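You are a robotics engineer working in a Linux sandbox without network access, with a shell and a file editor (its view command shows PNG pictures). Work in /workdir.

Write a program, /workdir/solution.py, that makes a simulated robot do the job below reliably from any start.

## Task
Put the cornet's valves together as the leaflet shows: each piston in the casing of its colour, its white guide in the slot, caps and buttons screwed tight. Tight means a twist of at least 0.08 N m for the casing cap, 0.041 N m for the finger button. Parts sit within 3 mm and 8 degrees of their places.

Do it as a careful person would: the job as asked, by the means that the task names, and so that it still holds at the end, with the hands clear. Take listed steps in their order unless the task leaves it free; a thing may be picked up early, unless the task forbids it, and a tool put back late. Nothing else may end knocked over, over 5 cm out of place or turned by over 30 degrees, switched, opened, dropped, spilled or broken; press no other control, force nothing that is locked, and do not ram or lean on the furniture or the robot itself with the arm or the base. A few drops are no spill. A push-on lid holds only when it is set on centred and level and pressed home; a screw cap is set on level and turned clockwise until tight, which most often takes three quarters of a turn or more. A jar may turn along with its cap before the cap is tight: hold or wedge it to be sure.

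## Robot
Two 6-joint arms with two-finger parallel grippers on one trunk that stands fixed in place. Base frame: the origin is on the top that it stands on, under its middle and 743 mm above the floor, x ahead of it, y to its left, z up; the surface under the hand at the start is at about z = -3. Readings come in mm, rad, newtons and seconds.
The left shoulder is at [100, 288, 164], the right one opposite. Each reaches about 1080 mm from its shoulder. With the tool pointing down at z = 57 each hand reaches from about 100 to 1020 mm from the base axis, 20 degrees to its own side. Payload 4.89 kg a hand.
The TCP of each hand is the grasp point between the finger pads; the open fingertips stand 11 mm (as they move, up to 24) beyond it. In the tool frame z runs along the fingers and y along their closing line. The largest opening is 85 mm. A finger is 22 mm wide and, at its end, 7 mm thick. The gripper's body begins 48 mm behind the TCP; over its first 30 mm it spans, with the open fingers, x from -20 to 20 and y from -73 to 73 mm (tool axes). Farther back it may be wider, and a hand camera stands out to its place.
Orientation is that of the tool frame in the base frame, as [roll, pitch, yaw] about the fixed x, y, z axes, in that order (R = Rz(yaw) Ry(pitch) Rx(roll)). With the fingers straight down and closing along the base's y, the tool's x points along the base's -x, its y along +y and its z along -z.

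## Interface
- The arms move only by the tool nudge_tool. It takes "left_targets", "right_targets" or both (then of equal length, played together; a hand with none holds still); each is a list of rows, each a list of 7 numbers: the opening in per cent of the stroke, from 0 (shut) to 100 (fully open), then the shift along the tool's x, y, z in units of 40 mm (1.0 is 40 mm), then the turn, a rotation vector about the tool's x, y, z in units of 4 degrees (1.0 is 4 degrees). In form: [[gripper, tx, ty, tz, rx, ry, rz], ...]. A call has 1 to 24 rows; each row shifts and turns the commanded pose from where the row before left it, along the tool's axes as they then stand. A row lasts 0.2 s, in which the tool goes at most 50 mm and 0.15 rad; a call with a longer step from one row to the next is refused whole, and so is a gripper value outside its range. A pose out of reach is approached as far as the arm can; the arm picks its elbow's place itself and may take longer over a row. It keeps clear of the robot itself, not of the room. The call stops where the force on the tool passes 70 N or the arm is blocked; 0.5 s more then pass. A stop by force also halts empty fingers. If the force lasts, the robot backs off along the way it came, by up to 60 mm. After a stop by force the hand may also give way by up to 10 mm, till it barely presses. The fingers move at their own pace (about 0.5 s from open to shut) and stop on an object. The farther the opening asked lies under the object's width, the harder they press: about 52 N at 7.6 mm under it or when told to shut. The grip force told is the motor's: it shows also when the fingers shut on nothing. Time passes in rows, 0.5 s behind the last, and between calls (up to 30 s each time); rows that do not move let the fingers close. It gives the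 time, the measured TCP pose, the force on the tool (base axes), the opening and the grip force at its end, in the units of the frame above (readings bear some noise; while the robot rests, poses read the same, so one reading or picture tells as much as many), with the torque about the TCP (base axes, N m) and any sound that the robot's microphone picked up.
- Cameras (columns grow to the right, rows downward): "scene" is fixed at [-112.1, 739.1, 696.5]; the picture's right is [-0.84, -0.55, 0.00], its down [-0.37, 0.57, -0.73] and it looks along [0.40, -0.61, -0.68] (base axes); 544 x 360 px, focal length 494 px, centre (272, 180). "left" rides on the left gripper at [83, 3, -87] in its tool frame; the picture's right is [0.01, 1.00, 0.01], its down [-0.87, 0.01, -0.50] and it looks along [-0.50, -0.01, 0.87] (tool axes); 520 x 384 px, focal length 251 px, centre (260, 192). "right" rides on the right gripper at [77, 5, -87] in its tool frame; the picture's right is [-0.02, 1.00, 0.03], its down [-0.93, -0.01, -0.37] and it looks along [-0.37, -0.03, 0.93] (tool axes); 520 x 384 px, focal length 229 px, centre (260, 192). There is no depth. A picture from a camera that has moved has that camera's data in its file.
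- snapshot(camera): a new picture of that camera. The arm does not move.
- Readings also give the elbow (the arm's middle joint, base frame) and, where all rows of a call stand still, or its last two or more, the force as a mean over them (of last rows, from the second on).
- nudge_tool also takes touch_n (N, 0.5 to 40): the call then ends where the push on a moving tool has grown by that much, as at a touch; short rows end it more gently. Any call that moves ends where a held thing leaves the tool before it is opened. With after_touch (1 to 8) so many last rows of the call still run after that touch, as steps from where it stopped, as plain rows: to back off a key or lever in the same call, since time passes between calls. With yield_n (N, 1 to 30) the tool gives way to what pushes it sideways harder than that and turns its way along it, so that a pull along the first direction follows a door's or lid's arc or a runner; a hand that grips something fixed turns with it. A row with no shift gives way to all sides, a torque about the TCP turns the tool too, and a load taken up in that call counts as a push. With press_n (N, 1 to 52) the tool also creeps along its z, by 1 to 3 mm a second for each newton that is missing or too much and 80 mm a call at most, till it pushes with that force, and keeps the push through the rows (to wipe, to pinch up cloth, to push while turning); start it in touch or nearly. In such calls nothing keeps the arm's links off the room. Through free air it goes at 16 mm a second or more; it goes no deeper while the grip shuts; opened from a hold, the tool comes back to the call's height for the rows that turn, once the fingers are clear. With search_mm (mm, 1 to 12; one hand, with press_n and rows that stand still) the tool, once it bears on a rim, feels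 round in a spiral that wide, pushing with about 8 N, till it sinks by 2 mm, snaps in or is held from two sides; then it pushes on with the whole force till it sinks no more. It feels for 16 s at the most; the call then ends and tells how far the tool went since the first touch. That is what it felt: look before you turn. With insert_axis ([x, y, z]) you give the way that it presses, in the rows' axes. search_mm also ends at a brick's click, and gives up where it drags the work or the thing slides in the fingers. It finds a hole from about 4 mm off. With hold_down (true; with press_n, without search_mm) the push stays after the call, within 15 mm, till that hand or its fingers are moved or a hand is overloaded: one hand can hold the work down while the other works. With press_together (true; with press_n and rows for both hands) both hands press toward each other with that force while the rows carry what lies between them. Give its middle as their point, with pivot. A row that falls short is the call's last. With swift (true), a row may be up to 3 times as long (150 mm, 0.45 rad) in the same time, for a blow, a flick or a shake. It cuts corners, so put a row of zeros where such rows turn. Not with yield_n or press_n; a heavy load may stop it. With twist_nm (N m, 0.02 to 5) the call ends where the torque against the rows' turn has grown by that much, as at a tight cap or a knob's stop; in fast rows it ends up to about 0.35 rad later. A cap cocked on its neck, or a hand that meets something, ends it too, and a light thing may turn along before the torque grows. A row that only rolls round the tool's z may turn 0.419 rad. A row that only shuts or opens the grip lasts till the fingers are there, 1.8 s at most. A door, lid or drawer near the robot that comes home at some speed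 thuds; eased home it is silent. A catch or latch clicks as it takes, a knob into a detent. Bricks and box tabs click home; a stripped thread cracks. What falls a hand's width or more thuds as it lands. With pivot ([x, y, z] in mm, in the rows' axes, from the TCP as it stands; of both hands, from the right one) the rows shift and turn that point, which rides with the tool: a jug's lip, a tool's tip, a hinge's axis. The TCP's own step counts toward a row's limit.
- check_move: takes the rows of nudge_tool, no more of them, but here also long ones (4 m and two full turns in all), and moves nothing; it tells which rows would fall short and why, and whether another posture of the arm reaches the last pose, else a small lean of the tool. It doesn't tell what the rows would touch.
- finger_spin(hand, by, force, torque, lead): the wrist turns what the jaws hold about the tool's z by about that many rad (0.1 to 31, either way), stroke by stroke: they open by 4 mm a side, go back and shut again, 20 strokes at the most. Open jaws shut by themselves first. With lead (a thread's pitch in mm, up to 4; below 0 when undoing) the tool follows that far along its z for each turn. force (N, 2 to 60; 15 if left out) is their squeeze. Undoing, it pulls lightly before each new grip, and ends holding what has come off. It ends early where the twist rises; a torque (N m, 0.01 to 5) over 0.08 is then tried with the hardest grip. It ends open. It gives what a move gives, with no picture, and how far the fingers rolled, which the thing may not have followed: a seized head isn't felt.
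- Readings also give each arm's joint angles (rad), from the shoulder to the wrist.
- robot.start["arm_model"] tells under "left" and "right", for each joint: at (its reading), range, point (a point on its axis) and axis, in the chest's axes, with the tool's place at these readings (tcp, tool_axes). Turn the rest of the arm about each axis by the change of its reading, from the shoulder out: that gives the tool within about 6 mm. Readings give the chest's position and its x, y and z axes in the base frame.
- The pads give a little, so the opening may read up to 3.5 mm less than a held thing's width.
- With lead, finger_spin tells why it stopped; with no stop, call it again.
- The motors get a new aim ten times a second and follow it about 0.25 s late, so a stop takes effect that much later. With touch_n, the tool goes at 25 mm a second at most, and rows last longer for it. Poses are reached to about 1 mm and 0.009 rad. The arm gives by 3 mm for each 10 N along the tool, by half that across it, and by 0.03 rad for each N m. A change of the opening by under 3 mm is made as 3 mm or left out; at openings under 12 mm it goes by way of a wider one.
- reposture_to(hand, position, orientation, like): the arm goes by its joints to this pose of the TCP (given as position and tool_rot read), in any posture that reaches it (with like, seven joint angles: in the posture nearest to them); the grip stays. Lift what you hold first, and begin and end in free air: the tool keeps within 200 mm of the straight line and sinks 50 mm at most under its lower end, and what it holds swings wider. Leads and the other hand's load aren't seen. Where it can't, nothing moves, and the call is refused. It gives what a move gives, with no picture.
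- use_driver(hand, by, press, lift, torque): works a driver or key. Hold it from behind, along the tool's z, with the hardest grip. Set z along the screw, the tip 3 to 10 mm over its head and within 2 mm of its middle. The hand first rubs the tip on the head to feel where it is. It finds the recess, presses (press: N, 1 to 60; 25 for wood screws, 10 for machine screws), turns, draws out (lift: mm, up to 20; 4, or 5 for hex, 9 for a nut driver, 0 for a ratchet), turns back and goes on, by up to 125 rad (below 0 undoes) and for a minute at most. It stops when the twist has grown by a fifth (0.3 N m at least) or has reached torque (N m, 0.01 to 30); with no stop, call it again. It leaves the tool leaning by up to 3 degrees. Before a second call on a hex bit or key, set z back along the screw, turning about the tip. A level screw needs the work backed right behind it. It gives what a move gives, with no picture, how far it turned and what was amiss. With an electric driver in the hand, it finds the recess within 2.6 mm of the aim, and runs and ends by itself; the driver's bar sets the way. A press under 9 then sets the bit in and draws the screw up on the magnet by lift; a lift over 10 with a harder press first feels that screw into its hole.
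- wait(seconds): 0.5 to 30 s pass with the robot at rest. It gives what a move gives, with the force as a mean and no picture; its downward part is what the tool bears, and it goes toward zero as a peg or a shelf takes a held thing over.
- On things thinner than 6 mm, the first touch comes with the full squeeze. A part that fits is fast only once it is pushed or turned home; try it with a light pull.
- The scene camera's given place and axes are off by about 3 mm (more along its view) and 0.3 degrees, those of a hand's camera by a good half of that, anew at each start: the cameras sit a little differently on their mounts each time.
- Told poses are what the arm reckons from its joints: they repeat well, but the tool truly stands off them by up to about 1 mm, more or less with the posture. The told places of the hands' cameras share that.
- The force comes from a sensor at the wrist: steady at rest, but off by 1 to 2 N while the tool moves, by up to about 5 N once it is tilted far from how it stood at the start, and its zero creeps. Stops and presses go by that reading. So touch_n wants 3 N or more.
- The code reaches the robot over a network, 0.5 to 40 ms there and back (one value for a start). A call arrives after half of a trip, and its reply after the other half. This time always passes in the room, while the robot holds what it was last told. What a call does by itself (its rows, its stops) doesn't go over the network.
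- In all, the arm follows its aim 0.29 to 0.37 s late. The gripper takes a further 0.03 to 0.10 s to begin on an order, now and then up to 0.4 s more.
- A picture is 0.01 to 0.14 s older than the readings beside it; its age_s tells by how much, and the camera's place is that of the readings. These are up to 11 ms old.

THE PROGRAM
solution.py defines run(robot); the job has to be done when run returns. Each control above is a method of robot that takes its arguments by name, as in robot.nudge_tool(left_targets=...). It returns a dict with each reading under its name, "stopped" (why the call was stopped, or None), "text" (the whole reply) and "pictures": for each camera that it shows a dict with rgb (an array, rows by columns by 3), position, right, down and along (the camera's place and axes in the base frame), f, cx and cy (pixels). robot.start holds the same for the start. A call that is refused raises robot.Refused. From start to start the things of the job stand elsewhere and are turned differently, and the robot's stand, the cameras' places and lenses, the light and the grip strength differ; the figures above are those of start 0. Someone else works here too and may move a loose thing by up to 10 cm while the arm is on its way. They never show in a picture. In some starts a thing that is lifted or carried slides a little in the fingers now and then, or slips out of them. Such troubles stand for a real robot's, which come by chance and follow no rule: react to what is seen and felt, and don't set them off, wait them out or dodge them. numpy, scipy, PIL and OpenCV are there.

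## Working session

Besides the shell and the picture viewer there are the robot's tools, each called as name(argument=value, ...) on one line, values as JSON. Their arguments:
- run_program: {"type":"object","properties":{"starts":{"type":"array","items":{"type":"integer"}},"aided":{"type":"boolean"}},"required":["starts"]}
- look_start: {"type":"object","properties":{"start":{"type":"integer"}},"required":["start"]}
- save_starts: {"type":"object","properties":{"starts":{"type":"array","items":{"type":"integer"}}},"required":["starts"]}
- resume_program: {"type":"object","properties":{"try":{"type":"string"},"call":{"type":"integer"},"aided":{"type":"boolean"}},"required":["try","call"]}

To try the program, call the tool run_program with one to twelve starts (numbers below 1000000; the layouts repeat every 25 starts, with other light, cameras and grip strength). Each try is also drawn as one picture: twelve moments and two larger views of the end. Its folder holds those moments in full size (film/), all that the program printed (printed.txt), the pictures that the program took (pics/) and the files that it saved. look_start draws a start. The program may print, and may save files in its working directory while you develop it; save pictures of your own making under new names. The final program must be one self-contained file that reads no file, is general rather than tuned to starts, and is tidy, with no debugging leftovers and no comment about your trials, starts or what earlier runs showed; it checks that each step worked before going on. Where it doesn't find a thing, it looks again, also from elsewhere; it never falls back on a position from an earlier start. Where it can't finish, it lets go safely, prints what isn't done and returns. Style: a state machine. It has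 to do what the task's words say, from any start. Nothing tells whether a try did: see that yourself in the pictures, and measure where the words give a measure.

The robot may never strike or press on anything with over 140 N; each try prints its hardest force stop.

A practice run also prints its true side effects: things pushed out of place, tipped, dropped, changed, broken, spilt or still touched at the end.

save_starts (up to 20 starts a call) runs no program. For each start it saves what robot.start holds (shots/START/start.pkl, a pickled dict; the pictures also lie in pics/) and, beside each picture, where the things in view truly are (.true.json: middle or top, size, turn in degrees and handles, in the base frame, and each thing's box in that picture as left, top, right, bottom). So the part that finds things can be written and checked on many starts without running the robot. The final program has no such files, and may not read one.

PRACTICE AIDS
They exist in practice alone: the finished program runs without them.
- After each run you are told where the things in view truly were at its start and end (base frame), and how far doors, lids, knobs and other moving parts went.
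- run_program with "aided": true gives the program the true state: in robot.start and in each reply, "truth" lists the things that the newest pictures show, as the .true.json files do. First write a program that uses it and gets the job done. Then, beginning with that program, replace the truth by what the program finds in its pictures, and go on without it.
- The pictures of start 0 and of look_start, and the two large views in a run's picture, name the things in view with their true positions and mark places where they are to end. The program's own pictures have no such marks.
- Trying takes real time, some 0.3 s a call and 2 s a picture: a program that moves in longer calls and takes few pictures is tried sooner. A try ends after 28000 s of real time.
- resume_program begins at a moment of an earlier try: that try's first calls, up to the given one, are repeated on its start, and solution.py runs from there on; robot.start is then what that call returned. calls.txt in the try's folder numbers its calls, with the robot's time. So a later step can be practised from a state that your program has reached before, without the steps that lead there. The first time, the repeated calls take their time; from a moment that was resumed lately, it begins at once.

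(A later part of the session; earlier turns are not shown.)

```bash
cd /workdir; cat dev/src/z_job.py
```

```text
# -------------------------------------------------------------------------------- the state machine

# Where the left hand looks from at first: x, y, z, yaw, pitch. The right hand mirrors it.
SURVEY = ((300, 158, 290, -35, 35), (340, 10, 290, 15, 45), (340, 60, 320, -5, 15), (350, 80, 310, -170, 0),
          (130, 140, 305, -150, 0), (230, 50, 280, 0, 0), (200, 170, 280, 110, 0), (230, 270, 280, 60, 20),
          (330, 290, 305, 90, 20), (480, 235, 320, 110, 20))


class State(enum.Enum):
    SURVEY = enum.auto()
    SIGHT_VALVES = enum.auto()
    CHOOSE = enum.auto()
    SEARCH = enum.auto()
    EXAMINE = enum.auto()
    PICK = enum.auto()
    CARRY = enum.auto()
    SET_DOWN = enum.auto()
    INSERT = enum.auto()
    TIGHTEN = enum.auto()
    RELEASE = enum.auto()
    CHECK = enum.auto()
    RECOVER = enum.auto()
    FINISH = enum.auto()
    END = enum.auto()


# How often a state may be entered with no part fitted in between.
MOST_VISITS = {State.SURVEY: 4, State.SEARCH: 28, State.EXAMINE: 50, State.INSERT: 7, State.RECOVER: 12}


class Job:
    """Each state is the method of its name, which gives the next state or raises a Setback."""

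    def __init__(self, robot):
        self.bench, readings = Bench(), dict(robot.start)
        self.arms = left, right = [Arm(robot, readings, self.bench, name) for name in SIDES]
        left.other, right.other = right, left
        self.visits = collections.Counter()
        self.overview = {arm: [] for arm in self.arms}
        self.spots = grid(*(np.arange(low, high, 3) for low, high in zip(*BENCH_AREA)))
        self.hope = np.ones(self.spots.shape[:2])       # how likely it is that a part lies unnoticed on each spot
        self.arm = right
        self.kind = self.part = self.valve = self.fitting = None
        self.picks = []         # the visits made to take a part, since the last one was fitted
        self.tries = 0          # at fitting the part as it is now held

    def run(self):
        state = State.SURVEY
        while state is not State.END:
            self.visits[state] += 1
            if self.visits[state] > MOST_VISITS.get(state, math.inf):
                state = State.FINISH
            try:
                state = getattr(self, state.name.lower())()
            except Setback as setback:
                print(f"Setback: {setback}.")
                state = State.RECOVER

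    # Getting to know the bench

    def survey(self):
        bench, again = self.bench, self.visits[State.SURVEY] - 1
        for arm in reversed(self.arms):
            for x, y, z, yaw, pitch in SURVEY:
                place = np.array([x + 15.0 * again, y * arm.side, z + 25 * again])
                if arm.travel(Pose(place, tool_axes((yaw - 12 * again) * arm.side, pitch))):
                    self.overview[arm].append(arm.look())
        views = sum(self.overview.values(), [])
        leaflet = find_leaflet(views, bench.level)
        for arm in self.arms:
            leaflet = leaflet and calibrate_camera(self.overview[arm], leaflet)
        bench.leaflet = leaflet
        if not (leaflet and find_boards(views, bench) and fit_rack(views, bench)):
            raise Setback("the leaflet, the cornet and the racks were not all found")
        bench.fixed = bench.fixed_things()
        return State.SIGHT_VALVES

    def sight_valves(self):
        bench, views = self.bench, []
        bench.parts = bench.racked_pistons()
        for arm in self.arms:
            own = arm.look_around(bench.cornet.at((RIM_HEIGHT + 2) * UP), 10, 5, (-15, 0, 15, 30))
            arm.cornet, match = fit_rims(own, bench.cornet) if len(own) > 2 else (None, 0)
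            if match < 0.28:
                raise Setback(f"the {arm.name} hand's camera does not make out the casings")
            views += own
        size = np.mean([arm.cornet.size for arm in self.arms])
        for arm in self.arms:
            arm.cornet = Fixture(arm.cornet.at(RIM_HEIGHT * UP) - size * RIM_HEIGHT * UP, arm.cornet.yaw, size)
        bench.settle(Fixture(np.mean([arm.cornet.origin for arm in self.arms], 0), self.arm.cornet.yaw, size))
        colours = name_colours([tint_of(views, bench.cornet.at((0, y, RIM_HEIGHT - 20)), 11.7 * size) for y in CASING_PLACES])
        bench.valves = sorted(map(Valve, CASING_PLACES, colours), key=lambda valve: -abs(valve.place))
        self.spots[..., 2] = bench.floor(self.spots)
        self.hope *= distance_to(bench.uprights(), self.spots + 8 * UP) > 5
        self.take_stock(sum(self.overview.values(), []), 0.2)
        return State.CHOOSE

    def take_stock(self, views, sharp_enough=0.8):
        """Adds guesses at the parts that the views show, and forgets those that they show to be gone."""
        if len(views) < 2:
            return
        bench = self.bench
        clears = [view.clear_of(bench.uprights()) for view in views]

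        def sharpness(points):
            return sum(view.sample(clear, points) * np.minimum(220 / norm(points - view.camera.p), 1) ** 2 for view, clear in zip(views, clears))

        shown = sharpness(self.spots + 8 * UP)
        self.hope *= np.exp(-np.minimum(shown, 2))
        parts = [part for part in bench.parts if part.kind is PISTON or not part.strength or sharpness(part.centre) < 2.5
                 or guess_at(views, clears, bench, part.centre, SMALL_KINDS).strength > CONVINCING]
        kinds = ORDER if bench.lacks_piston else SMALL_KINDS
        guesses = [guess_at(views, clears, bench, spot, kinds) for spot in tangled_spots(views, clears, self.spots, shown > sharp_enough)]
        guesses += [refine(views, piston, 1, 0) for piston in bench.racked_pistons() if bench.lacks_piston and sharpness(piston.top) > 1.5]
        bench.parts = []
        for part in sorted(parts + [guess for guess in guesses if guess.strength > 2], key=lambda part: -part.credit):
            if not any(part.overlaps(other) for other in bench.parts):
                bench.parts.append(part)

    def suspect(self, place):
        """Something that was here has gone, most likely not far."""
        self.hope += (self.hope > 0) * 2 / (1 + (norm((self.spots - place)[..., :2]) / 110) ** 4)

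    def miss(self, part, place):
        """The part is not in the fingers as it should be; it may also be where it was taken from."""
        self.suspect(place)
        self.bench.note(replace(part, strength=CONVINCING, examined=False))

    # Finding the next part

    def choose(self):
        self.valve = min(self.bench.valves, key=lambda valve: len(valve.parts))
        if not self.valve.lacks:
            return State.FINISH
        self.kind, self.fitting = self.valve.lacks[0], None

        def promise(part):
            if part.kind is self.kind:      # a piston that has gone astray is looked for before the others are moved
                return 0 if part.kind is PISTON and part.is_sure and self.bench.lacks_piston else part.strength
            return part.strength / 2 if not part.examined and part.strength < 28 and PISTON not in (part.kind, self.kind) else 0

        self.part = max(self.bench.parts, key=promise, default=None)
        searches, missed = self.visits[State.SEARCH], self.hope.max() > 1.2
        if not self.part or promise(self.part) < max(6 - searches / 5, missed * 2 * (CONVINCING - searches)):
            return State.SEARCH
        arms = self.arms_near(self.part.centre)
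        self.arm, _ = next(grasps(arms, self.part, self.valve, 12), (arms[0], None))
        return State.EXAMINE

    def arms_near(self, place):
        return sorted(self.arms, key=lambda arm: -arm.side * place[1])

    def close_views(self, arm, place, radius, without=None):
        views = arm.look_around(place, radius, 4, without=without)
        return views if len(views) > 2 else views + arm.other.look_around(place, radius, 4 - len(views), without=without)

    def search(self):
        spot = self.spots.reshape(-1, 3)[np.argmax(blur(self.hope, 12) * self.hope ** 0.3)]
        views = self.close_views(self.arms_near(spot)[0], spot + 10 * UP, 25)
        self.hope[norm(self.spots - spot) < 45] *= 0.3
        self.take_stock(views)
        return State.CHOOSE

    def examine(self):
        bench, guess = self.bench, self.part
        views, part = [], replace(guess, strength=0)
        for arm in (self.arm, self.arm.other):
            views += self.close_views(arm, guess.at(62) if guess.kind is PISTON else guess.centre, 10, guess)
            if len(views) > 1 and guess.kind is PISTON:
                part = refine(views, guess, (2, 2, 1), 2 * bool(guess.tilt))
            elif len(views) > 1:
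                part = recognise(views, bench, guess.centre, SMALL_KINDS)
            if not CONVINCING / 2 < part.strength < 2.2 * CONVINCING:
                break
        if part.strength < CONVINCING:
            part = replace(guess, strength=0)
            if guess.is_sure:
                self.suspect(guess.centre)
        self.part = replace(part.straightened(), examined=True)
        bench.note(self.part, guess)
        self.take_stock(views)
        if self.part.strength and part.kind is PISTON:
            self.part = self.read_piston(self.part, views)
            self.valve = next(valve for valve in bench.valves if valve.colour == self.part.colour)
        bench.note(self.part)
        return State.PICK if part.strength and part.kind is self.kind is self.valve.lacks[0] else State.CHOOSE

    def read_piston(self, piston, views):
        """The piston with its colour and, if it stands, the way of its guide, for which the camera goes round it."""
        piston = replace(piston, colour=name_colours([tint_of(views, piston.at(52), 8.3 * piston.size, piston.axis)])[0], guide=None)
        if piston.tilt > 20:
            return piston
        for attempt in range(5):
            ways, contrast, facing = guide_profile(views, piston)
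            best = np.argmax(contrast)
            if contrast[best] > 0.6 - 0.04 * attempt and facing[best] > 0.93 - 0.07 * attempt:
                return replace(piston, guide=ways[best])
            side = ways[best if contrast[best] > 0.6 or attempt % 2 else np.argmin(facing)]
            views = views + self.arm.look_around(piston.at(62), 10, 1, (-40, -20, 0, 20, 40), piston, side + 0.7 * UP)
        return piston       # it is then moved to where it can be seen from all sides

    # Handling it

    def pick(self):
        part = self.part
        untried = ((arm, visit) for arm, visit in grasps([self.arm, self.arm.other], part, self.valve)
                   if not any(map(visit.is_like, self.picks[-5:])))
        for arm, visit in itertools.islice(untried, 40):
            if arm.travel(visit.hover, visit.pose, visit.opening):
                break
        else:
            self.bench.note(replace(part, strength=CONVINCING))       # others of its kind come first
            self.picks.clear()
            raise Setback(f"no hand gets at the {part.kind.name}")
        self.arm, self.tries = arm, 0
        self.picks.append(visit)
        blocked = arm.feel(visit.pose, visit.push, 3.0) and norm(arm.pose.p - visit.pose.p) > 3
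        if blocked or not arm.close_on(part):
            arm.let_go(visit.opening)
            arm.move(visit.hover)
            self.miss(part, part.centre)
            raise Setback(f"the {part.kind.name} is not where it was seen")
        self.bench.parts.remove(part)
        arm.held = part.seen_from(arm.pose).between_pads()
        arm.go(line_between(arm.aim, visit.hover, 6))
        return State.CARRY

    def carry(self):
        arm = self.arm
        for visit in itertools.islice(fittings(arm, arm.held, self.valve, self.bench.solids()), 8):
            self.fitting = Fitting(arm, self.valve, visit)
            if arm.travel(visit.hover, visit.pose):
                self.check_piston_in_hand()
                return State.INSERT
        return State.SET_DOWN

    def check_piston_in_hand(self):
        """A piston is long, so its foot goes far astray if it tips in the fingers. With other parts, feeling will do."""
        arm, before = self.arm, self.arm.held
        if before.kind is PISTON:
            arm.held = seen_in_hand(arm.look(), before)
            if arm.held is not before:
                raise Setback("the piston has slid in the fingers")

    def set_down(self):
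        arm = self.arm
        solids, spots = self.bench.solids(), free_spots(arm)
        offers = [itertools.islice(restings(arm, arm.held, stance, spots, solids), 6) for stance in STANCES]
        for visit in itertools.chain(*offers, self.picks[-1:]):
            if arm.travel(visit.hover, visit.pose):
                self.check_piston_in_hand()
                arm.feel(visit.pose, 3, 2.0)
                self.bench.note(arm.held.carried_by(visit.pose))
                arm.let_go(visit.opening)
                arm.go(line_between(arm.aim, visit.hover, 6))
                return State.CHOOSE
        raise Setback(f"there is no room to set the {arm.held.kind.name} down")

    def insert(self):
        self.tries += 1
        if not self.fitting.insert():
            raise Setback(f"the {self.kind.name} does not go to its seat in the {self.valve.colour} valve")
        return State.TIGHTEN if self.kind.twist else State.RELEASE

    def tighten(self):
        twist = self.fitting.tighten()
        if not twist:
            raise Setback(f"the {self.kind.name} of the {self.valve.colour} valve does not get tight")
        print(f"The {self.valve.colour} valve's {self.kind.name} is tight at {twist:.2f} N m.")
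        return State.RELEASE

    def release(self):
        arm = self.arm
        arm.let_go(self.fitting.visit.opening)
        if self.kind is SPRING and arm.close_on(self.fitting.hold):
            arm.held = self.fitting.hold
            raise Setback("the spring has not dropped into its casing")
        self.fitting.is_complete = True
        self.valve.fill(self.bench.cornet)
        arm.back_off()
        return State.CHECK

    def check(self):
        """Makes sure that the part is in its seat, be it that it was put there or that it slipped over the valve."""
        kind, valve, slipped = self.kind, self.valve, not self.fitting.is_complete
        if kind in valve.lacks:
            valve.fill(self.bench.cornet)
        if kind is SPRING:      # out of the fingers' reach in the casing; one that slipped is there if it is nowhere else
            for _ in range(3 * slipped):
                self.search()
            proud = -math.inf if slipped and self.bench.count(SPRING) > len(self.bench.valves) else 0
        else:
            proud = self.fitting.press_on_top(22 + 0.7 * kind.height * slipped)
        if proud < -4.2:
            self.suspect(valve.parts.pop().centre)
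            self.fitting = None
            raise Setback(f"the {kind.name} is not in the {valve.colour} valve")
        if proud > 3 or slipped and kind.twist:
            fitted = valve.parts.pop()
            self.part = replace(fitted, centre=fitted.centre + (proud + 1) * UP)
            self.bench.note(self.part)
            return State.PICK
        self.visits.clear()
        self.picks.clear()
        return State.CHOOSE

    # When something went wrong, and the end

    def recover(self):
        if not self.bench.valves:
            return State.SURVEY
        arm = self.arm
        if arm.held and not arm.grips(arm.held):
            arm.held = None
            self.miss(self.part, arm.pose.p)
        at_valve = self.fitting and norm((arm.pose.p - self.fitting.visit.pose.p)[:2]) < 30
        arm.back_off()
        arm.other.back_off()
        if arm.held:
            return State.SET_DOWN if self.tries > (self.kind is PISTON) else State.CARRY
        return State.CHECK if at_valve else State.CHOOSE

    def finish(self):
        for _ in range(3):
            with contextlib.suppress(Setback):
                self.recover()
                if self.arm.held:
                    self.set_down()
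        for arm in self.arms:
            with contextlib.suppress(Setback):
                arm.park()
        missing = [f"the {valve.colour} valve's {kind.name}" for valve in self.bench.valves for kind in valve.lacks]
        if not self.bench.valves:
            print("Not done: the cornet's valves were not found.")
        else:
            print(f"Not done: {', '.join(missing)}." if missing else "The valves are put together.")
        return State.END


def run(robot):
    Job(robot).run()
```

```bash
cd /workdir; cat dev/src/n_plans.py dev/src/p_fitting.py
```

```text
# --------------------------------------------------------------- planning how to take and put a part

ALL_ROUND = np.arange(0, 360, 15)
OVER_THE_VALVES = 50.0
AT_EASE = np.array([0.6, -0.3, 1.15, 0.85, math.pi / 2, 0.0])      # joint angles


@dataclass(frozen=True)
class Visit:
    """A pose at which the fingers close or open, and the free pose from which a straight move leads to it."""
    pose: Pose
    hover: Pose
    opening: float
    push: float = 4.0       # newtons at which that move counts as blocked

    def is_like(self, other):
        return norm(self.pose.p - other.pose.p) < 10 and norm(self.pose.turn_to(other.pose)) < 12


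@functools.cache
def holds(kind, size):
    """Ways for a part to sit between the pads, in the tool frame; the square and central ones come first."""
    low, high, radius = kind.sections[-1]
    tip, usual, ranked = fingertip(2 * radius * size), kind.bite * size / 2, []
    for lean, ahead, back in itertools.product(range(-170, 181, 10), (0, -2, 2, -4, 4, -7, 7, -9, 9), (usual, 6.5, 2.8, 1.6, 0.8, 0)):
        axis, pinch = turn(EY, lean) @ -UP, np.array([ahead, 0, tip - back])
        hold = Part(kind, size, pinch - (kind.height - kind.bite) / 2 * size * axis, axis)
        line = hold.at(np.arange(low, high, 0.25)[:, None])
        bite = np.count_nonzero((np.abs(line[:, 0]) < PAD_HALF_WIDTH) & (line[:, 2] < tip)) / 4
        if bite >= 6:
            ranked.append((abs(lean) + 3 * abs(ahead) + 3 * abs(back - usual), hold))
    return [hold for _, hold in sorted(ranked, key=lambda entry: entry[0])]


def placings(hold, centre, axis, ways):
    """Tool poses that give a held part this centre and axis and turn its guide, or else the closing line, these ways."""
    mark = EY if hold.guide is None else hold.guide
    return Pose.putting(hold.centre, centre, axes_round(axis, ways) @ axes_round(hold.axis, mark).T)


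def working_hand(width, opening):
    """The room that the hand needs to close on a part; all but the pads get a margin."""
    spheres = np.concatenate([*finger_pieces(width), hand_spheres(opening)])
    return spheres + np.outer(spheres[:, 3] > 0, (0, 0, 0, 2))


def visits(arm, poses, hold, solids, rise, spares=(14, 8)):
    """Those of the poses at which the hand has room to close or open round the part, the handiest first."""
    poses = poses[poses.R[:, 2, 2] < -0.45]
    for opening in (max(hold.width + spare, 13) for spare in spares):
        hand = working_hand(hold.width, opening)
        gaps = distance_to(solids, poses.out(hand[:, :3]), 55.0) - hand[:, 3]
        free = gaps.min(-1) > 1
        joints = joint_angles(arm.side, poses[free])
        if np.isnan(joints).any(-1).all():
            continue
        effort = np.log(1 + np.exp(-gaps[free] / 4).sum(-1)) + 0.5 * norm((joints - AT_EASE) * TRAVEL_WEIGHTS)
        order = np.argsort(effort)
        for pose in poses[free][order][arm.can_stand(joints[order], hand)]:
            overhangs = [solid for solid in solids if solid.bounds[0, 2] > pose.out(hold.top)[2]]
            for way in (UP, -pose.R[:, 2]):
                path = line_between(pose, pose.shifted(rise * way), 6)
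                if (abs(way @ pose.R[:, 1]) < 0.1 and arm.clearance(path, hand, solids).min() > 1
                        and arm.clearance(path, hold.spheres(), overhangs).min() > 1
                        and arm.can_stand(joint_angles(arm.side, path[-1:]), hand)[0]):
                    yield Visit(pose, path[-1], opening)
                    break
                if hold.kind is PISTON:     # it comes out of a hole
                    break
        poses = poses[~free]


def fittings(arm, hold, valve, solids):
    """Visits that bring a held part as near to its seat in the valve as the fingers can."""
    kind, cornet = hold.kind, arm.cornet
    if kind.twist and hold.tilt < 172 or kind is PISTON and hold.guide is None:
        return
    spins = np.array([SLOT] if kind is PISTON else [0, 180] if kind.twist else ALL_ROUND)
    for foot in {SPRING: (-20, -17), PISTON: (-61,)}.get(kind, (kind.seat,)):
        poses = placings(hold, valve.at(cornet, foot + kind.height / 2), UP, heading(cornet.yaw + spins))
        for visit in visits(arm, poses, hold, solids, (OVER_THE_VALVES - foot) * hold.size, (6,)):
            if norm((visit.hover.p - visit.pose.p)[:2]) < 0.1:
                yield visit


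def free_spots(arm, without=None):
    """Empty places on the table where this arm can work from straight above."""
    bench = arm.bench
    spots = grid(np.arange(140, 520, 20), np.arange(-440, 441, 20), bench.level).reshape(-1, 3)
    spots = spots[arm.can_stand(joint_angles(arm.side, Pose.putting(30 * UP, spots, tool_axes(0))), hand_spheres(FULL_OPENING))]
    room = distance_to(bench.solids(without)[1:], spots + 10 * UP, 70.0)
    worth = room - np.abs(norm((spots - arm_base(arm.side))[:, :2]) - 480) / 10
    chosen = []
    for spot in spots[np.argsort(-np.where(room > 35, worth, -np.inf))][:np.count_nonzero(room > 35)]:
        if len(chosen) < 3 and all(norm(spot - other) > 90 for other in chosen):
            chosen.append(spot)
    return chosen


STANCES = ((0, 0), (0, 1.5), (0, 3), (0, 4.5), (90, 0), (90, 2.5), (100, 2.5), (100, 5), (180, 0), (180, 3))   # the best first


def restings(arm, hold, stance, spots, solids):
    """Visits that set a held part down on one of the spots: with that tilt, and that high over the table."""
    tilt, drop = stance
    closings, hand = heading(ALL_ROUND), working_hand(hold.width, hold.width + 8)
    axes = turn(closings, -tilt * np.sign(hold.axis[0] or 1)) @ UP
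    for spot in spots:
        centres = spot + np.outer(resting_height(hold.kind, axes) * hold.size + drop, UP)
        poses = placings(replace(hold, guide=None), centres, axes, closings)
        if arm.clearance(poses[0], hand, solids[:1]) < 1:
            return
        if 0 < tilt < 180:      # it has to lie so that the hand can then come at it from its top
            later = Pose.putting(25 * UP, spot + 25 * UP, tool_axes(bearing(axes), -55))
            poses = poses[arm.can_stand(joint_angles(arm.side, later), hand) & (arm.clearance(later, hand, solids) > 8)]
        yield from visits(arm, poses, hold, solids, 45)


def grasps(arms, part, valve, most=None):
    """Arms and visits that take a part: first so that it can be fitted at once, then so that it can be stood up."""
    solids, spares = arms[0].bench.solids(part), (8,) if part.kind is PISTON else (14, 8)
    closings = turn(part.axis, ALL_ROUND) @ unit(np.cross(part.axis, UP) + 1e-6 * EY)
    rise, takes = max(45, 0.9 * part.kind.height * part.size * part.axis[2]), []
    for hold, arm in itertools.product(holds(part.kind, part.size)[:most], arms):
        for number, visit in enumerate(visits(arm, placings(hold, part.centre, part.axis, closings), hold, solids, rise, spares)):
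            if number == 0:
                takes.append((arm, hold, visit))
            fits = any(fittings(arm, part.seen_from(visit.pose), valve, solids))
            if fits:
                yield arm, visit
            if part.guide is None and (not fits or number == 2):
                break
    spots = {arm: free_spots(arm, part) for arm in arms}
    for stance, (arm, hold, visit) in itertools.product(STANCES, takes):
        if any(restings(arm, hold, stance, spots[arm], solids)):
            yield arm, visit
    if not most:
        yield from ((arm, visit) for arm in arms for visit in pinches(arm, part, solids))


def pinches(arm, part, solids):
    """Visits at which just the pads' ends get at a part in a tight corner; the fingers may brush its sides."""
    low, high, _ = part.kind.sections[-1]
    opening = max(part.width + 4, 13)
    hand = np.concatenate([*finger_pieces(part.width), hand_spheres(opening)])
    least, most = np.array([(-200, 200), (-200, 200), (low + 2, high - 2), (-9, 9), (0, 6), (0, 1)]).T

    def approaches(rows, distances):
        spin, lean, along, ahead, back, climb = np.clip(rows, least, most).T
        axes = turn(part.axis, spin) @ axes_round(-part.axis, across(part.axis)[0]) @ turn(EY, lean)
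        poses = Pose.putting(np.c_[ahead, 0 * ahead, fingertip(part.width) - back], part.at(along[:, None]), axes)
        way = unit(-axes[..., 2] * (1 - np.outer(1 - climb, UP)))
        return [poses.shifted(distance * way) for distance in distances]

    def room(rows, distances=(0, 8, 16, 28)):
        return np.min([arm.clearance(poses, hand, solids) - distance / 12 for poses, distance in zip(approaches(rows, distances), distances)], 0)

    def worth(rows):
        stands = sum(arm.can_stand(joint_angles(arm.side, poses), hand) * 1 for poses in approaches(rows, (0, 28)))
        return np.minimum(room(rows), 2.5) + 10 * (stands - 2) + 0.1 * np.minimum(rows[:, 4], 10 - np.abs(rows[:, 3])).clip(-9, 3)

    seeds = np.random.default_rng(0).uniform(least, most, (12000, len(least)))
    seeds = seeds[approaches(seeds, (0,))[0].R[:, 2, 2] < -0.3]
    seeds = seeds[np.argsort(-room(seeds, (0,)))[:200]]
    for row, score in sorted((maximise(worth, seed, (6, 6, 1, 2, 1.5, 0.3)) for seed in seeds[np.argsort(-worth(seeds))[:4]]),
                             key=lambda found: -found[1]):
        if score > -0.8:
            pose, hover = approaches(row[None], (0, 28))
            yield Visit(pose[0], hover[0], opening, push=15.0)


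# --------------------------------------------------------------------------- fitting a part by feel

GENTLE, FIRM, HARD = 4.0, 20.0, 40.0     # newtons


def rings_of(*radii):
    """Sideways offsets to try: none at first, then ever wider."""
    counts = [max(6, round(2 * math.pi * radius / 1.3)) for radius in radii]
    return np.concatenate([np.zeros((1, 3))] + [r * heading(np.arange(n) * 360 / n) for r, n in zip(radii, counts)])


class Fitting:
    """An arm that works on one valve with the part that it holds. Heights are those of the part's foot over the rim."""

    def __init__(self, arm, valve, visit):
        self.arm, self.valve, self.visit, self.hold = arm, valve, visit, arm.held
        self.kind, self.size = self.hold.kind, self.hold.size
        self.way = visit.pose.R @ (EY if self.hold.guide is None else self.hold.guide)
        self.offset, self.spin = np.zeros(3), 0.0
        self.is_complete = False

    def pose(self, height):
        centre = self.valve.at(self.arm.cornet, height + self.kind.height / 2) + self.offset
        return placings(self.hold, centre, UP, turn(UP, self.spin) @ self.way)

    def foot(self, pose):
        return self.hold.carried_by(pose).at(0) - self.valve.at(self.arm.cornet, 0)

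    @property
    def height(self):
        return self.foot(self.arm.pose)[2] / self.size

    def press_to(self, height, push, step=1.0):
        """Lowers the part to a height, or till it bears with that push. Tells whether it does."""
        return self.arm.feel(self.pose(height - GIVE * push), push, step)

    def sinks(self, top, end):
        """Lowers the part gently past something that high. Tells whether it got to the end; if not, it is lifted again."""
        touched = self.arm.feel(self.pose(top + 3), FIRM / 2) or self.press_to(end, GENTLE)
        if touched and self.height > top + 1.5:      # it hangs lower in the fingers than was thought
            self.take_height_as(top + 0.5)
        elif touched and self.kind is PISTON and self.height < top - 0.5:       # past the chamfer, the fit is close
            self.press_to(end, FIRM)
            if end + 2 < self.height < top - 2.5:
                self.press_to(end, HARD)
        if self.height < end + 2:
            return True
        self.arm.move(self.pose(top + 3))
        return False

    def finds_way(self, top, end, offsets=rings_of(1.2, 2.4, 3.6), confirmed=lambda: True):
        """Tries the offsets till the part sinks from top to end."""
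        for self.offset in self.offset + offsets @ axes_round(UP, self.visit.pose.R[:, 0]).T:
            if self.sinks(top, end):
                if confirmed():
                    if norm(self.arm.load[:2]) > 2:
                        self.offset = self.foot(self.arm.pose) * [1, 1, 0]
                    return True
                self.arm.move(self.pose(top + 3))
        return False

    def gauge(self):
        """Sets the part on the rim, beside the bore, to feel how far it hangs out of the fingers."""
        self.offset = BORE * self.size * heading(self.arm.cornet.yaw)
        if self.press_to(-20, GENTLE, 2.0):
            self.take_height_as(0.5)
        self.arm.move(self.pose(6))
        self.offset = np.zeros(3)

    def take_height_as(self, height):
        self.hold = replace(self.hold, centre=self.hold.centre - (self.height - height) * self.size * self.hold.axis)

    def slide_to(self, height, spin):
        """Moves a piston along its bore. A close fit lets it turn only meanwhile."""
        self.spin = spin
        self.arm.feel(self.pose(height), HARD)
        self.offset = self.offset + GIVE / 2 * self.arm.load * [1, 1, 0]

    def finds_slot(self):
        """Slides a piston down, turned a little farther each time, till its guide sinks into the slot."""
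        on_rim = -GUIDE_HEIGHTS[0]
        for spin in (0, 6, -6, 12, -12, 18, -18, 24, -24):
            self.slide_to(on_rim + 35, (self.spin + spin) / 2)
            self.slide_to(on_rim + 4, spin)
            self.press_to(on_rim - 8, max(self.arm.load[2], 0) + FIRM / 2)
            if self.height < on_rim - 4.5:
                return True
        return False

    def is_on_stem(self):
        """A button that is on the stem cannot be moved sideways."""
        here = self.arm.aim
        for way in (here.R[:, 1], -here.R[:, 1]):
            held_back = self.arm.feel(here.shifted(4 * way), 3, 0.7)
            self.arm.move(here)
            if not held_back:
                return False
        return True

    def insert(self):
        """Brings the part to its seat. Tells whether it got there."""
        if self.kind is SPRING:
            return self.finds_way(0, self.foot(self.visit.pose)[2] / self.size + GIVE * GENTLE)
        if self.kind is PISTON:
            self.gauge()
            return self.finds_way(0, -10) and self.finds_slot()
        if self.kind is BUTTON:
            return self.finds_way(STEM_TOP, BUTTON.seat, confirmed=self.is_on_stem)
        if not self.finds_way(STEM_TOP, STEM_TOP - CAP.height - 2):
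            return False
        if not self.finds_way(0, CAP.seat, rings_of(0.9)):
            self.offset = np.zeros(3)       # the stem leads it onto the neck when the fingers open
            self.arm.move(self.pose(2))
        return True

    def stroke_range(self, opening):
        """How many degrees the fingers can turn each way between the other valves."""
        spins = np.arange(45)
        poses = placings(holds(self.kind, self.size)[0], self.valve.at(self.arm.cornet, self.kind.seat + self.kind.height / 2), UP,
                         turn(UP, np.r_[spins, -spins]) @ self.way)
        others = [solid for valve in self.arm.bench.valves if valve is not self.valve for part in valve.parts for solid in part.solids]
        hand = working_hand(self.hold.width, opening)
        free = (self.arm.clearance(poses, hand, others) > 1.8) & (self.arm.clearance(poses, hand, self.arm.bench.fixed) > 1.2)
        free &= self.arm.can_stand(joint_angles(self.arm.side, poses), hand)
        return max(12, np.cumprod(free.reshape(2, -1).all(0)).sum())

    @property
    def twist(self):
        return self.arm.read("wrist_torque")[2]

    def tighten(self):
        """Turns the part clockwise, stroke by stroke, till it is tight. Gives the twist that it then bears, or None."""
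        arm, kind, opening = self.arm, self.kind, self.hold.width + 5
        reach, height, turned = self.stroke_range(opening), self.height, 0.0
        arm.held = None
        while turned < 1500:
            slack, start, self.spin = self.twist, arm.pose, -reach
            stiff = arm.move(self.pose(height), twist_nm=1.2 * kind.twist)
            turned += angle_between(start.R[:, 1], arm.pose.R[:, 1])
            self.spin = wrap(bearing(arm.pose.R[:, 1]) - bearing(self.way))
            while stiff and self.spin > -reach and self.twist - slack < 2 * kind.twist + 0.03:
                self.spin -= 1.5
                arm.follow(Pose.stack([self.pose(height)] * 3))
            twist = self.twist - slack
            if twist >= 2 * kind.twist + 0.03:
                return twist
            arm.grip(opening)
            self.hold, self.offset, self.spin, height = holds(kind, self.size)[0], np.zeros(3), reach, kind.seat
            arm.move(self.pose(height))
            if not arm.close_on(self.hold):
                raise Setback(f"the {kind.name} is no longer on the {self.valve.colour} valve")
        arm.held = self.hold
        return None

    def press_on_top(self, clear):
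        """Presses on the part with the fingertips, coming from that high. Gives by how much it stands proud of its seat."""
        arm, kind = self.arm, self.kind
        opening = 13.0 if kind is CAP else 0.0
        on_top = Pose.putting((0, 0 if opening else 3.5, fingertip(opening)), self.valve.at(arm.cornet, kind.seat + kind.height),
                              axes_round(-UP, self.visit.pose.R[:, 0]))
        if not arm.travel(on_top.shifted(clear * UP), on_top, opening):
            raise Setback(f"the fingertips do not get at the {self.valve.colour} valve's {kind.name}")
        for push in (FIRM / 2, HARD):
            arm.feel(on_top.shifted(-(GIVE * push + 4) * UP), push, 1.5)
            proud = arm.pose.p[2] - on_top.p[2]
            if proud < 1.5:
                break
        arm.move(arm.aim.shifted(25 * UP))
        return proud
```

```bash
cd /workdir; cat dev/src/m_arm.py
```

```text
# ---------------------------------------------------------------------------------- moving the arms

class Setback(Exception):
    """A step did not work out; the state machine goes on from what it then sees and feels."""


SQUEEZE = 4.5                # how far under a part's width the fingers are told to close
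GIVE = 0.4                   # mm that arm and pads yield for each newton along the tool; half that across it
TRAVEL_MARGIN = 12.0
OVER_SMALL_PARTS, OVER_PISTONS = 58.0, 125.0
SELF_MARGIN = 28.0
SHOULDER_ROOM = 90.0
SHOULDER_TUCKED_IN = 0.25   # from this swing on, the shoulder is turned away from the work
TRAVEL_WEIGHTS = np.array([1.0, 1.0, 0.8, 0.5, 0.5, 0.15])
DETOUR = 0.3                # what a posture costs more each time that a way through it was found blocked


def parked(swing):
    """Joint angles with the arm drawn back and the hand high over the table."""
    return np.array([swing, -0.38, 0.8, 0.42, math.pi / 2, 0.0])


class Arm:
    """One arm with its gripper and camera. It keeps track of the commanded pose, which rows are relative to."""

    def __init__(self, robot, readings, bench, name):
        self.robot, self.readings, self.bench, self.name, self.side = robot, readings, bench, name, SIDES[name]
        self.aim, self.opening = self.pose, self.gap
        self.unloaded = self.read("wrist_force")
        self.other = None
        self.held = None        # the part in the fingers, in the tool frame
        self.mount_error = np.zeros(6)
        self.cornet = None      # where this arm's own camera sees it

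    def read(self, what):
        return np.array(self.readings[f"{self.name}_{what}"], float)

    @property
    def pose(self):
        return Pose(self.read("position"), Rotation.from_euler("xyz", self.read("tool_rot")).as_matrix())

    @property
    def gap(self):
        return float(np.clip(self.read("finger_gap"), 0, FULL_OPENING))

    @property
    def load(self):
        """The force on the tool, less what the sensor last read in free air."""
        return self.read("wrist_force") - self.unloaded

    @property
    def joints(self):
        return joint_angles(self.side, self.aim)

    def links(self):
        return arm_shape(self.side, self.joints)[1]

    def look(self):
        self.readings.update(self.robot.wait(seconds=0.8))
        picture = self.robot.snapshot(camera=self.name)["pictures"][self.name]
        arms = [Cone(a - r * unit(b - a), b + r * unit(b - a), r + 8) for arm in (self, self.other) for a, b, r in arm.links()[:3]]
        return View(picture, self.pose, self.gap, self.mount_error, arms)

    # Plain moves

    def follow(self, path, opening=None, push=None, **limits):
        """Plays the poses, pushing with that many newtons at most. Gives why it stopped early, or None."""
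        self.opening = self.opening if opening is None else float(opening)
        for first in range(0, len(path), 24):
            piece = path[first:first + 24]
            if push:
                limits["touch_n"] = float(np.clip(push + self.load @ unit(piece.p[-1] - self.aim.p), 3, 40))
            try:
                reply = self.robot.nudge_tool(**self.rows(piece), **limits)
            except self.robot.Refused as refusal:
                raise Setback(f"a move was refused: {refusal}")
            self.readings.update(reply)
            load = norm(self.load)
            relieved = self.pose.backed(GIVE * self.load @ self.pose.R[:, 2] * (load > 6))
            miss = norm(relieved.p - piece.p[-1])
            if reply["stopped"] or miss > 8 + GIVE * load or norm(self.pose.turn_to(piece[-1])) > 4:
                self.aim = relieved
                return reply["stopped"] or "the arm fell short"
            self.aim = piece[-1].toward(self.pose, 0.5 * (load < 1.5))
            if miss > 3:        # the robot has given way after an earlier stop
                self.aim = self.aim.backed(-self.aim.into(relieved.p)[2])
        return None

    def rows(self, path):
        starts = Pose.stack([self.aim, path])
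        rows = [[100 * self.opening / FULL_OPENING, *start.into(end.p) / 40, *start.turn_to(end) / 4] for start, end in zip(starts, path)]
        return {f"{self.name}_targets": np.array(rows).tolist()}

    def move(self, goal, **limits):
        return self.follow(line_between(self.aim, goal), **limits)

    def grip(self, opening):
        self.follow(Pose.stack([self.aim] * 3), opening)

    def go(self, path):
        """Follows a path through free air."""
        stopped = self.follow(path)
        if stopped:
            raise Setback(f"the {self.name} arm was stopped on its way: {stopped}")
        self.unloaded = self.read("wrist_force")
        self.check_hold()

    def feel(self, goal, push, step=5.0):
        """Moves toward the goal till it pushes with that many newtons. Tells whether that ended the move."""
        stopped = self.follow(line_between(self.aim, goal, step), push=push)
        self.check_hold()
        if stopped and "asked" not in stopped:
            raise Setback(f"the {self.name} arm was stopped: {stopped}")
        return bool(stopped)

    def close_on(self, part):
        """Shuts the fingers. Tells whether something as wide as the part is between them."""
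        self.grip(max(part.width - SQUEEZE, 0))
        return self.grips(part)

    def grips(self, part):
        return abs(self.gap - part.width) < 2.2

    def check_hold(self):
        if self.held and not self.grips(self.held):
            raise Setback(f"the {self.held.kind.name} has left the fingers")

    def let_go(self, opening):
        self.held = None
        self.grip(opening)

    # Room to move

    def hand(self, opening, held=None):
        return np.concatenate([hand_spheres(opening)] + ([held.spheres()] if held else []))

    def body(self, joints, hand):
        """Centres and radii of spheres round the hand, the wrist and the long links."""
        tool, links = arm_shape(self.side, joints)
        wrist = np.concatenate([beads(*link, 4) for link in links[5:8]], -2)
        rest = np.concatenate([beads(*link, count) for link, count in zip(links[2:5], (9, 3, 9))], -2)
        return (tool.out(hand[:, :3]), hand[:, 3]), (wrist[..., :3], wrist[..., 3]), (rest[..., :3], rest[..., 3])

    def least_swing(self, solids):
        """How far outward the arm may swing before its shoulder, which then comes forward, gets near something."""
        swings = np.arange(SHOULDER_TUCKED_IN, -2.0, -0.02)
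        shoulder = beads(*arm_shape(self.side, np.outer(swings, np.eye(6)[0]))[1][1], 4)[..., :3]
        free = (distance_to(solids, shoulder, SHOULDER_ROOM).min(-1) >= SHOULDER_ROOM) & bool(self.bench.cornet)
        return swings[max(np.cumprod(free).sum() - 1, 0)]

    def can_stand(self, joints, hand):
        """Which of these postures keep the joints in range and the arm off the robot and the bench."""
        fine = ((joints > JOINT_LOW) & (joints < JOINT_HIGH)).all(-1)
        solids = self.bench.solids()
        fine &= joints[:, 0] > min(self.least_swing(solids), self.joints[0] - 0.002)
        if fine.any():
            groups, links = self.body(joints[fine], hand), arm_shape(self.side, joints[fine])[1]
            *post, thickness = self.other.links()[0]
            pairs = [*itertools.product(groups, (MAST, (*post, thickness + 5))), *itertools.product(groups[:2], links[:3])]
            spare = [(distance_to_segment(centres, start[..., None, :], end[..., None, :]) - radii - radius).min(-1) - SELF_MARGIN
                     for (centres, radii), (start, end, radius) in pairs]
            spare += [(distance_to(solids, centres, 80.0) - radii).min(-1) - 18 for centres, radii in groups[1:]]
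            fine[fine] = np.min(spare, 0) > 0
        return fine

    def passes(self, joints, hand, links):
        """Which of these postures keep clear of these links of the other arm."""
        gaps = [(distance_to_segment(centres, start, end) - radii - radius).min(-1)
                for centres, radii in self.body(joints, hand) for start, end, radius in links]
        return np.min(gaps, 0) > 32

    @staticmethod
    def clearance(poses, hand, solids):
        return (distance_to(solids, poses.out(hand[:, :3]), 60.0) - hand[:, 3]).min(-1)

    def headroom(self, poses, hand):
        """How high the hand passes over parts that are not accounted for, which may stand anywhere."""
        tall = self.bench.lacks_piston and not (self.held or self.other.held)
        return poses.out(hand[:, :3])[..., 2].min(-1) - self.bench.level - (OVER_PISTONS if tall else OVER_SMALL_PARTS)

    def sweep(self, start, end, pace=1.0):
        """Joint angles from start to end, a row apart at that share of the full speed."""
        count = 1
        while True:
            joints = np.linspace(start, end, count + 1)
            poses = arm_shape(self.side, joints)[0]
            turns = Rotation.from_matrix(np.swapaxes(poses.R[:-1], 1, 2) @ poses.R[1:]).magnitude()
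            excess = max(norm(np.diff(poses.p, axis=0)).max() / 36, turns.max() / 0.13) / pace
            if excess <= 1:
                return joints
            count = math.ceil(count * excess)

    def roadmap(self, goal, hand, solids):
        """Postures to pass through on the way to a pose, the present one and the goal's first, and the hand's room at each."""
        ends, rng = Pose.stack([self.aim, goal]), np.random.default_rng(0)
        stops = [ends] + [ends.shifted(rise * UP) for rise in (30, 70, 130, 200, 280, 360)] + [ends.backed(50), ends.backed(120)]
        stops.append(Pose(rng.uniform((180, -400, 240), (600, 400, 480), (40, 3)), tool_axes(rng.uniform(-170, 170, 40))))
        for back in np.linspace(15, 110, 24):
            lean = Rotation.from_rotvec(rng.normal(0, 0.003 * back, 3)).as_matrix()
            stops.append(Pose(ends.backed(back).p + rng.normal(0, 0.1 * back, 3), ends.R @ lean))
        stops = Pose.stack(stops)
        nodes, margins = joint_angles(self.side, stops), self.clearance(stops, hand, solids)
        usable = self.can_stand(nodes, hand) & (margins > TRAVEL_MARGIN)
        usable[usable] = self.passes(nodes[usable], hand, self.other.links())
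        usable[:2] = True
        return nodes[usable], np.minimum(margins[usable] - 1.5, TRAVEL_MARGIN)

    def routes(self, goal):
        """Free ways to a pose, the shortest first. The roadmap's edges are checked only when a way leads along them."""
        hand, solids = self.hand(self.gap, self.held), self.bench.solids()
        nodes, margins = self.roadmap(goal, hand, solids)
        costs = norm((nodes[:, None] - nodes) * TRAVEL_WEIGHTS) + 0.05

        def has_room(joints):
            return self.can_stand(joints, hand).all() and self.passes(joints, hand, self.other.links()).all()

        @functools.cache
        def is_free(a, b):
            joints = np.linspace(nodes[a], nodes[b], 3 * len(self.sweep(nodes[a], nodes[b])))[1:]
            poses = arm_shape(self.side, joints)[0]
            headroom = self.headroom(poses, hand)
            return (headroom.min() > min(headroom[0], headroom[-1], 0) - 10
                    and self.clearance(poses, hand, solids).min() > min(margins[a], margins[b])
                    and has_room(joints[norm((joints - nodes[0]) * TRAVEL_WEIGHTS) > getaway]))

        getaway = 0 if has_room(nodes[:1]) else 0.06
        for _ in range(400):
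            before, chain = dijkstra(costs, indices=1, return_predecessors=True)[1], [0]
            if before[0] < 0:
                return
            while chain[-1] != 1:
                chain.append(before[chain[-1]])
            edges = sorted(zip(chain, chain[1:]), key=min)
            struck = next((edge for edge in edges if not is_free(*edge)), None)
            if not struck:
                legs = [self.sweep(nodes[a], nodes[b], np.clip(margins[[a, b]].min() / 8, 0.3, 1)) for a, b in zip(chain, chain[1:])]
                yield arm_shape(self.side, np.concatenate([leg[1:] for leg in legs]))[0]
                struck = max(edges, key=costs.item)
            costs[struck] = costs[struck[::-1]] = 0
            costs[struck, :] += DETOUR * (costs[struck, :] > 0)

    def go_round(self, onward):
        """Goes to the first of these poses, if the robot too finds the way and the other poses in reach."""
        for path in itertools.islice(self.routes(onward[0]), 5):
            if self.robot_agrees(Pose.stack([path, onward])):
                self.go(path)
                return True
        return False

    def robot_agrees(self, path):
        """Asks the robot whether it reaches the path, thinned to one call."""
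        thinned = path[np.unique(np.linspace(0, len(path) - 1, 24).round().astype(int))]
        try:
            return "fall short" not in self.robot.check_move(**self.rows(thinned))["text"]
        except self.robot.Refused:
            return False

    def back_off(self):
        """Draws the hand upward or backward till it and what it holds are in free air."""
        solids, hand = self.bench.solids(), self.hand(self.gap, self.held)

        def worth(path):
            grazing = np.minimum.accumulate(np.minimum(self.clearance(path, hand_spheres(self.opening), solids) + 1, 0))
            room = np.minimum(self.clearance(path, hand, solids), TRAVEL_MARGIN + 3) + np.minimum(self.headroom(path, hand), 0) / 10
            return room + 20 * grazing + 20 * self.can_stand(joint_angles(self.side, path), hand)

        paths = [self.aim.shifted(np.outer(np.arange(0, 141, 7), way)) for way in (UP, -self.aim.R[:, 2])]
        path = max(paths, key=lambda path: worth(path).max())
        self.follow(path[1:1 + np.argmax(worth(path))])

    def park(self, suits=lambda links: True):
        """Lifts the arm out of the way, to a posture whose links suit. Tells whether there was one."""
        for swing in (0.3, 0.1, -0.1, -0.3, 0.7, -0.7, 1.1, 1.5, 2.0, 2.6):
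            joints = parked(swing)
            if not suits(arm_shape(self.side, joints)[1]) or not self.can_stand(joints[None], self.hand(self.opening))[0]:
                continue
            if np.abs(joints - self.joints).max() < 0.02 or self.go_round(arm_shape(self.side, joints[None])[0]):
                return True
        return False

    def travel(self, goal, then=None, opening=None):
        """Goes to the goal, from where the poses 'then' have to be in reach too. Tells whether there was a way."""
        onward = Pose.stack([goal] if then is None else [goal, then])
        joints, hand = joint_angles(self.side, onward), self.hand(self.gap if opening is None else opening, self.held)
        if not self.can_stand(joints, hand).all():
            return False
        if self.other.aim.p[2] < 500 or not self.passes(joints, hand, self.other.links()).all():
            if not self.other.park(lambda links: self.passes(joints, hand, links).all()):
                return False
        if opening is not None and opening < self.opening:
            self.grip(opening)
        if not self.go_round(onward):
            return False
        if opening is not None and opening > self.opening:
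            self.grip(opening)
        return True

    # Looking closely

    def viewpoints(self, target, radius, pitches, without):
        """Poses from which the camera sees a ball round the target, the way to the camera at each, and how good the view is."""
        yaw, pitch, depth = np.array(list(itertools.product(range(0, 360, 15), pitches, (45, 70, 105, 150, 210)))).T
        poses = Pose.putting(np.c_[38 - 0.25 * depth, 0 * depth, depth], target, tool_axes(yaw, pitch))
        hand, solids = self.hand(FULL_OPENING), self.bench.solids()
        poses = poses[self.clearance(poses, hand, solids) > TRAVEL_MARGIN + 3]
        poses = poses[self.headroom(poses, hand) > 0]
        poses = poses[self.can_stand(joint_angles(self.side, poses), hand + (0, 0, 0, 8))]
        sights = poses.out(CAMERA_PLACE) - target
        rim = target + radius * np.r_[heading(np.arange(0, 360, 60)), [UP]]
        rays = rim[:, None] + unit(sights[:, None] + target - rim)[:, :, None] * np.arange(8, 170, 8)[:, None]
        hidden = distance_to(self.bench.solids(without), rays, 10.0) < 1
        for start, end, thickness in arm_shape(self.side, joint_angles(self.side, poses))[1][:3]:
            hidden |= distance_to_segment(rays, start[:, None, None], end[:, None, None]) < thickness + 5
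        return poses, unit(sights), (1.02 - hidden.any(-1).mean(-1)) ** 3 / norm(sights)

    def look_around(self, target, radius, count, pitches=(-20, 0, 20, 40), without=None, side=None):
        """Takes close pictures of a place from different sides, or from as near as it can to one side."""
        poses, sights, worth = self.viewpoints(target, radius, pitches, without)
        if side is not None:
            worth *= np.exp(-(angle_between(sights, side) / 30) ** 2)
        views = []
        for _ in range(count + 8):
            if len(views) == count or not worth.any():
                break
            best = np.argmax(worth)
            if self.travel(poses[best], opening=FULL_OPENING):
                views.append(self.look())
                worth *= np.minimum(angle_between(sights, sights[best]) / 55, 1)
            worth[angle_between(sights, sights[best]) < 8] = 0
        return views
```

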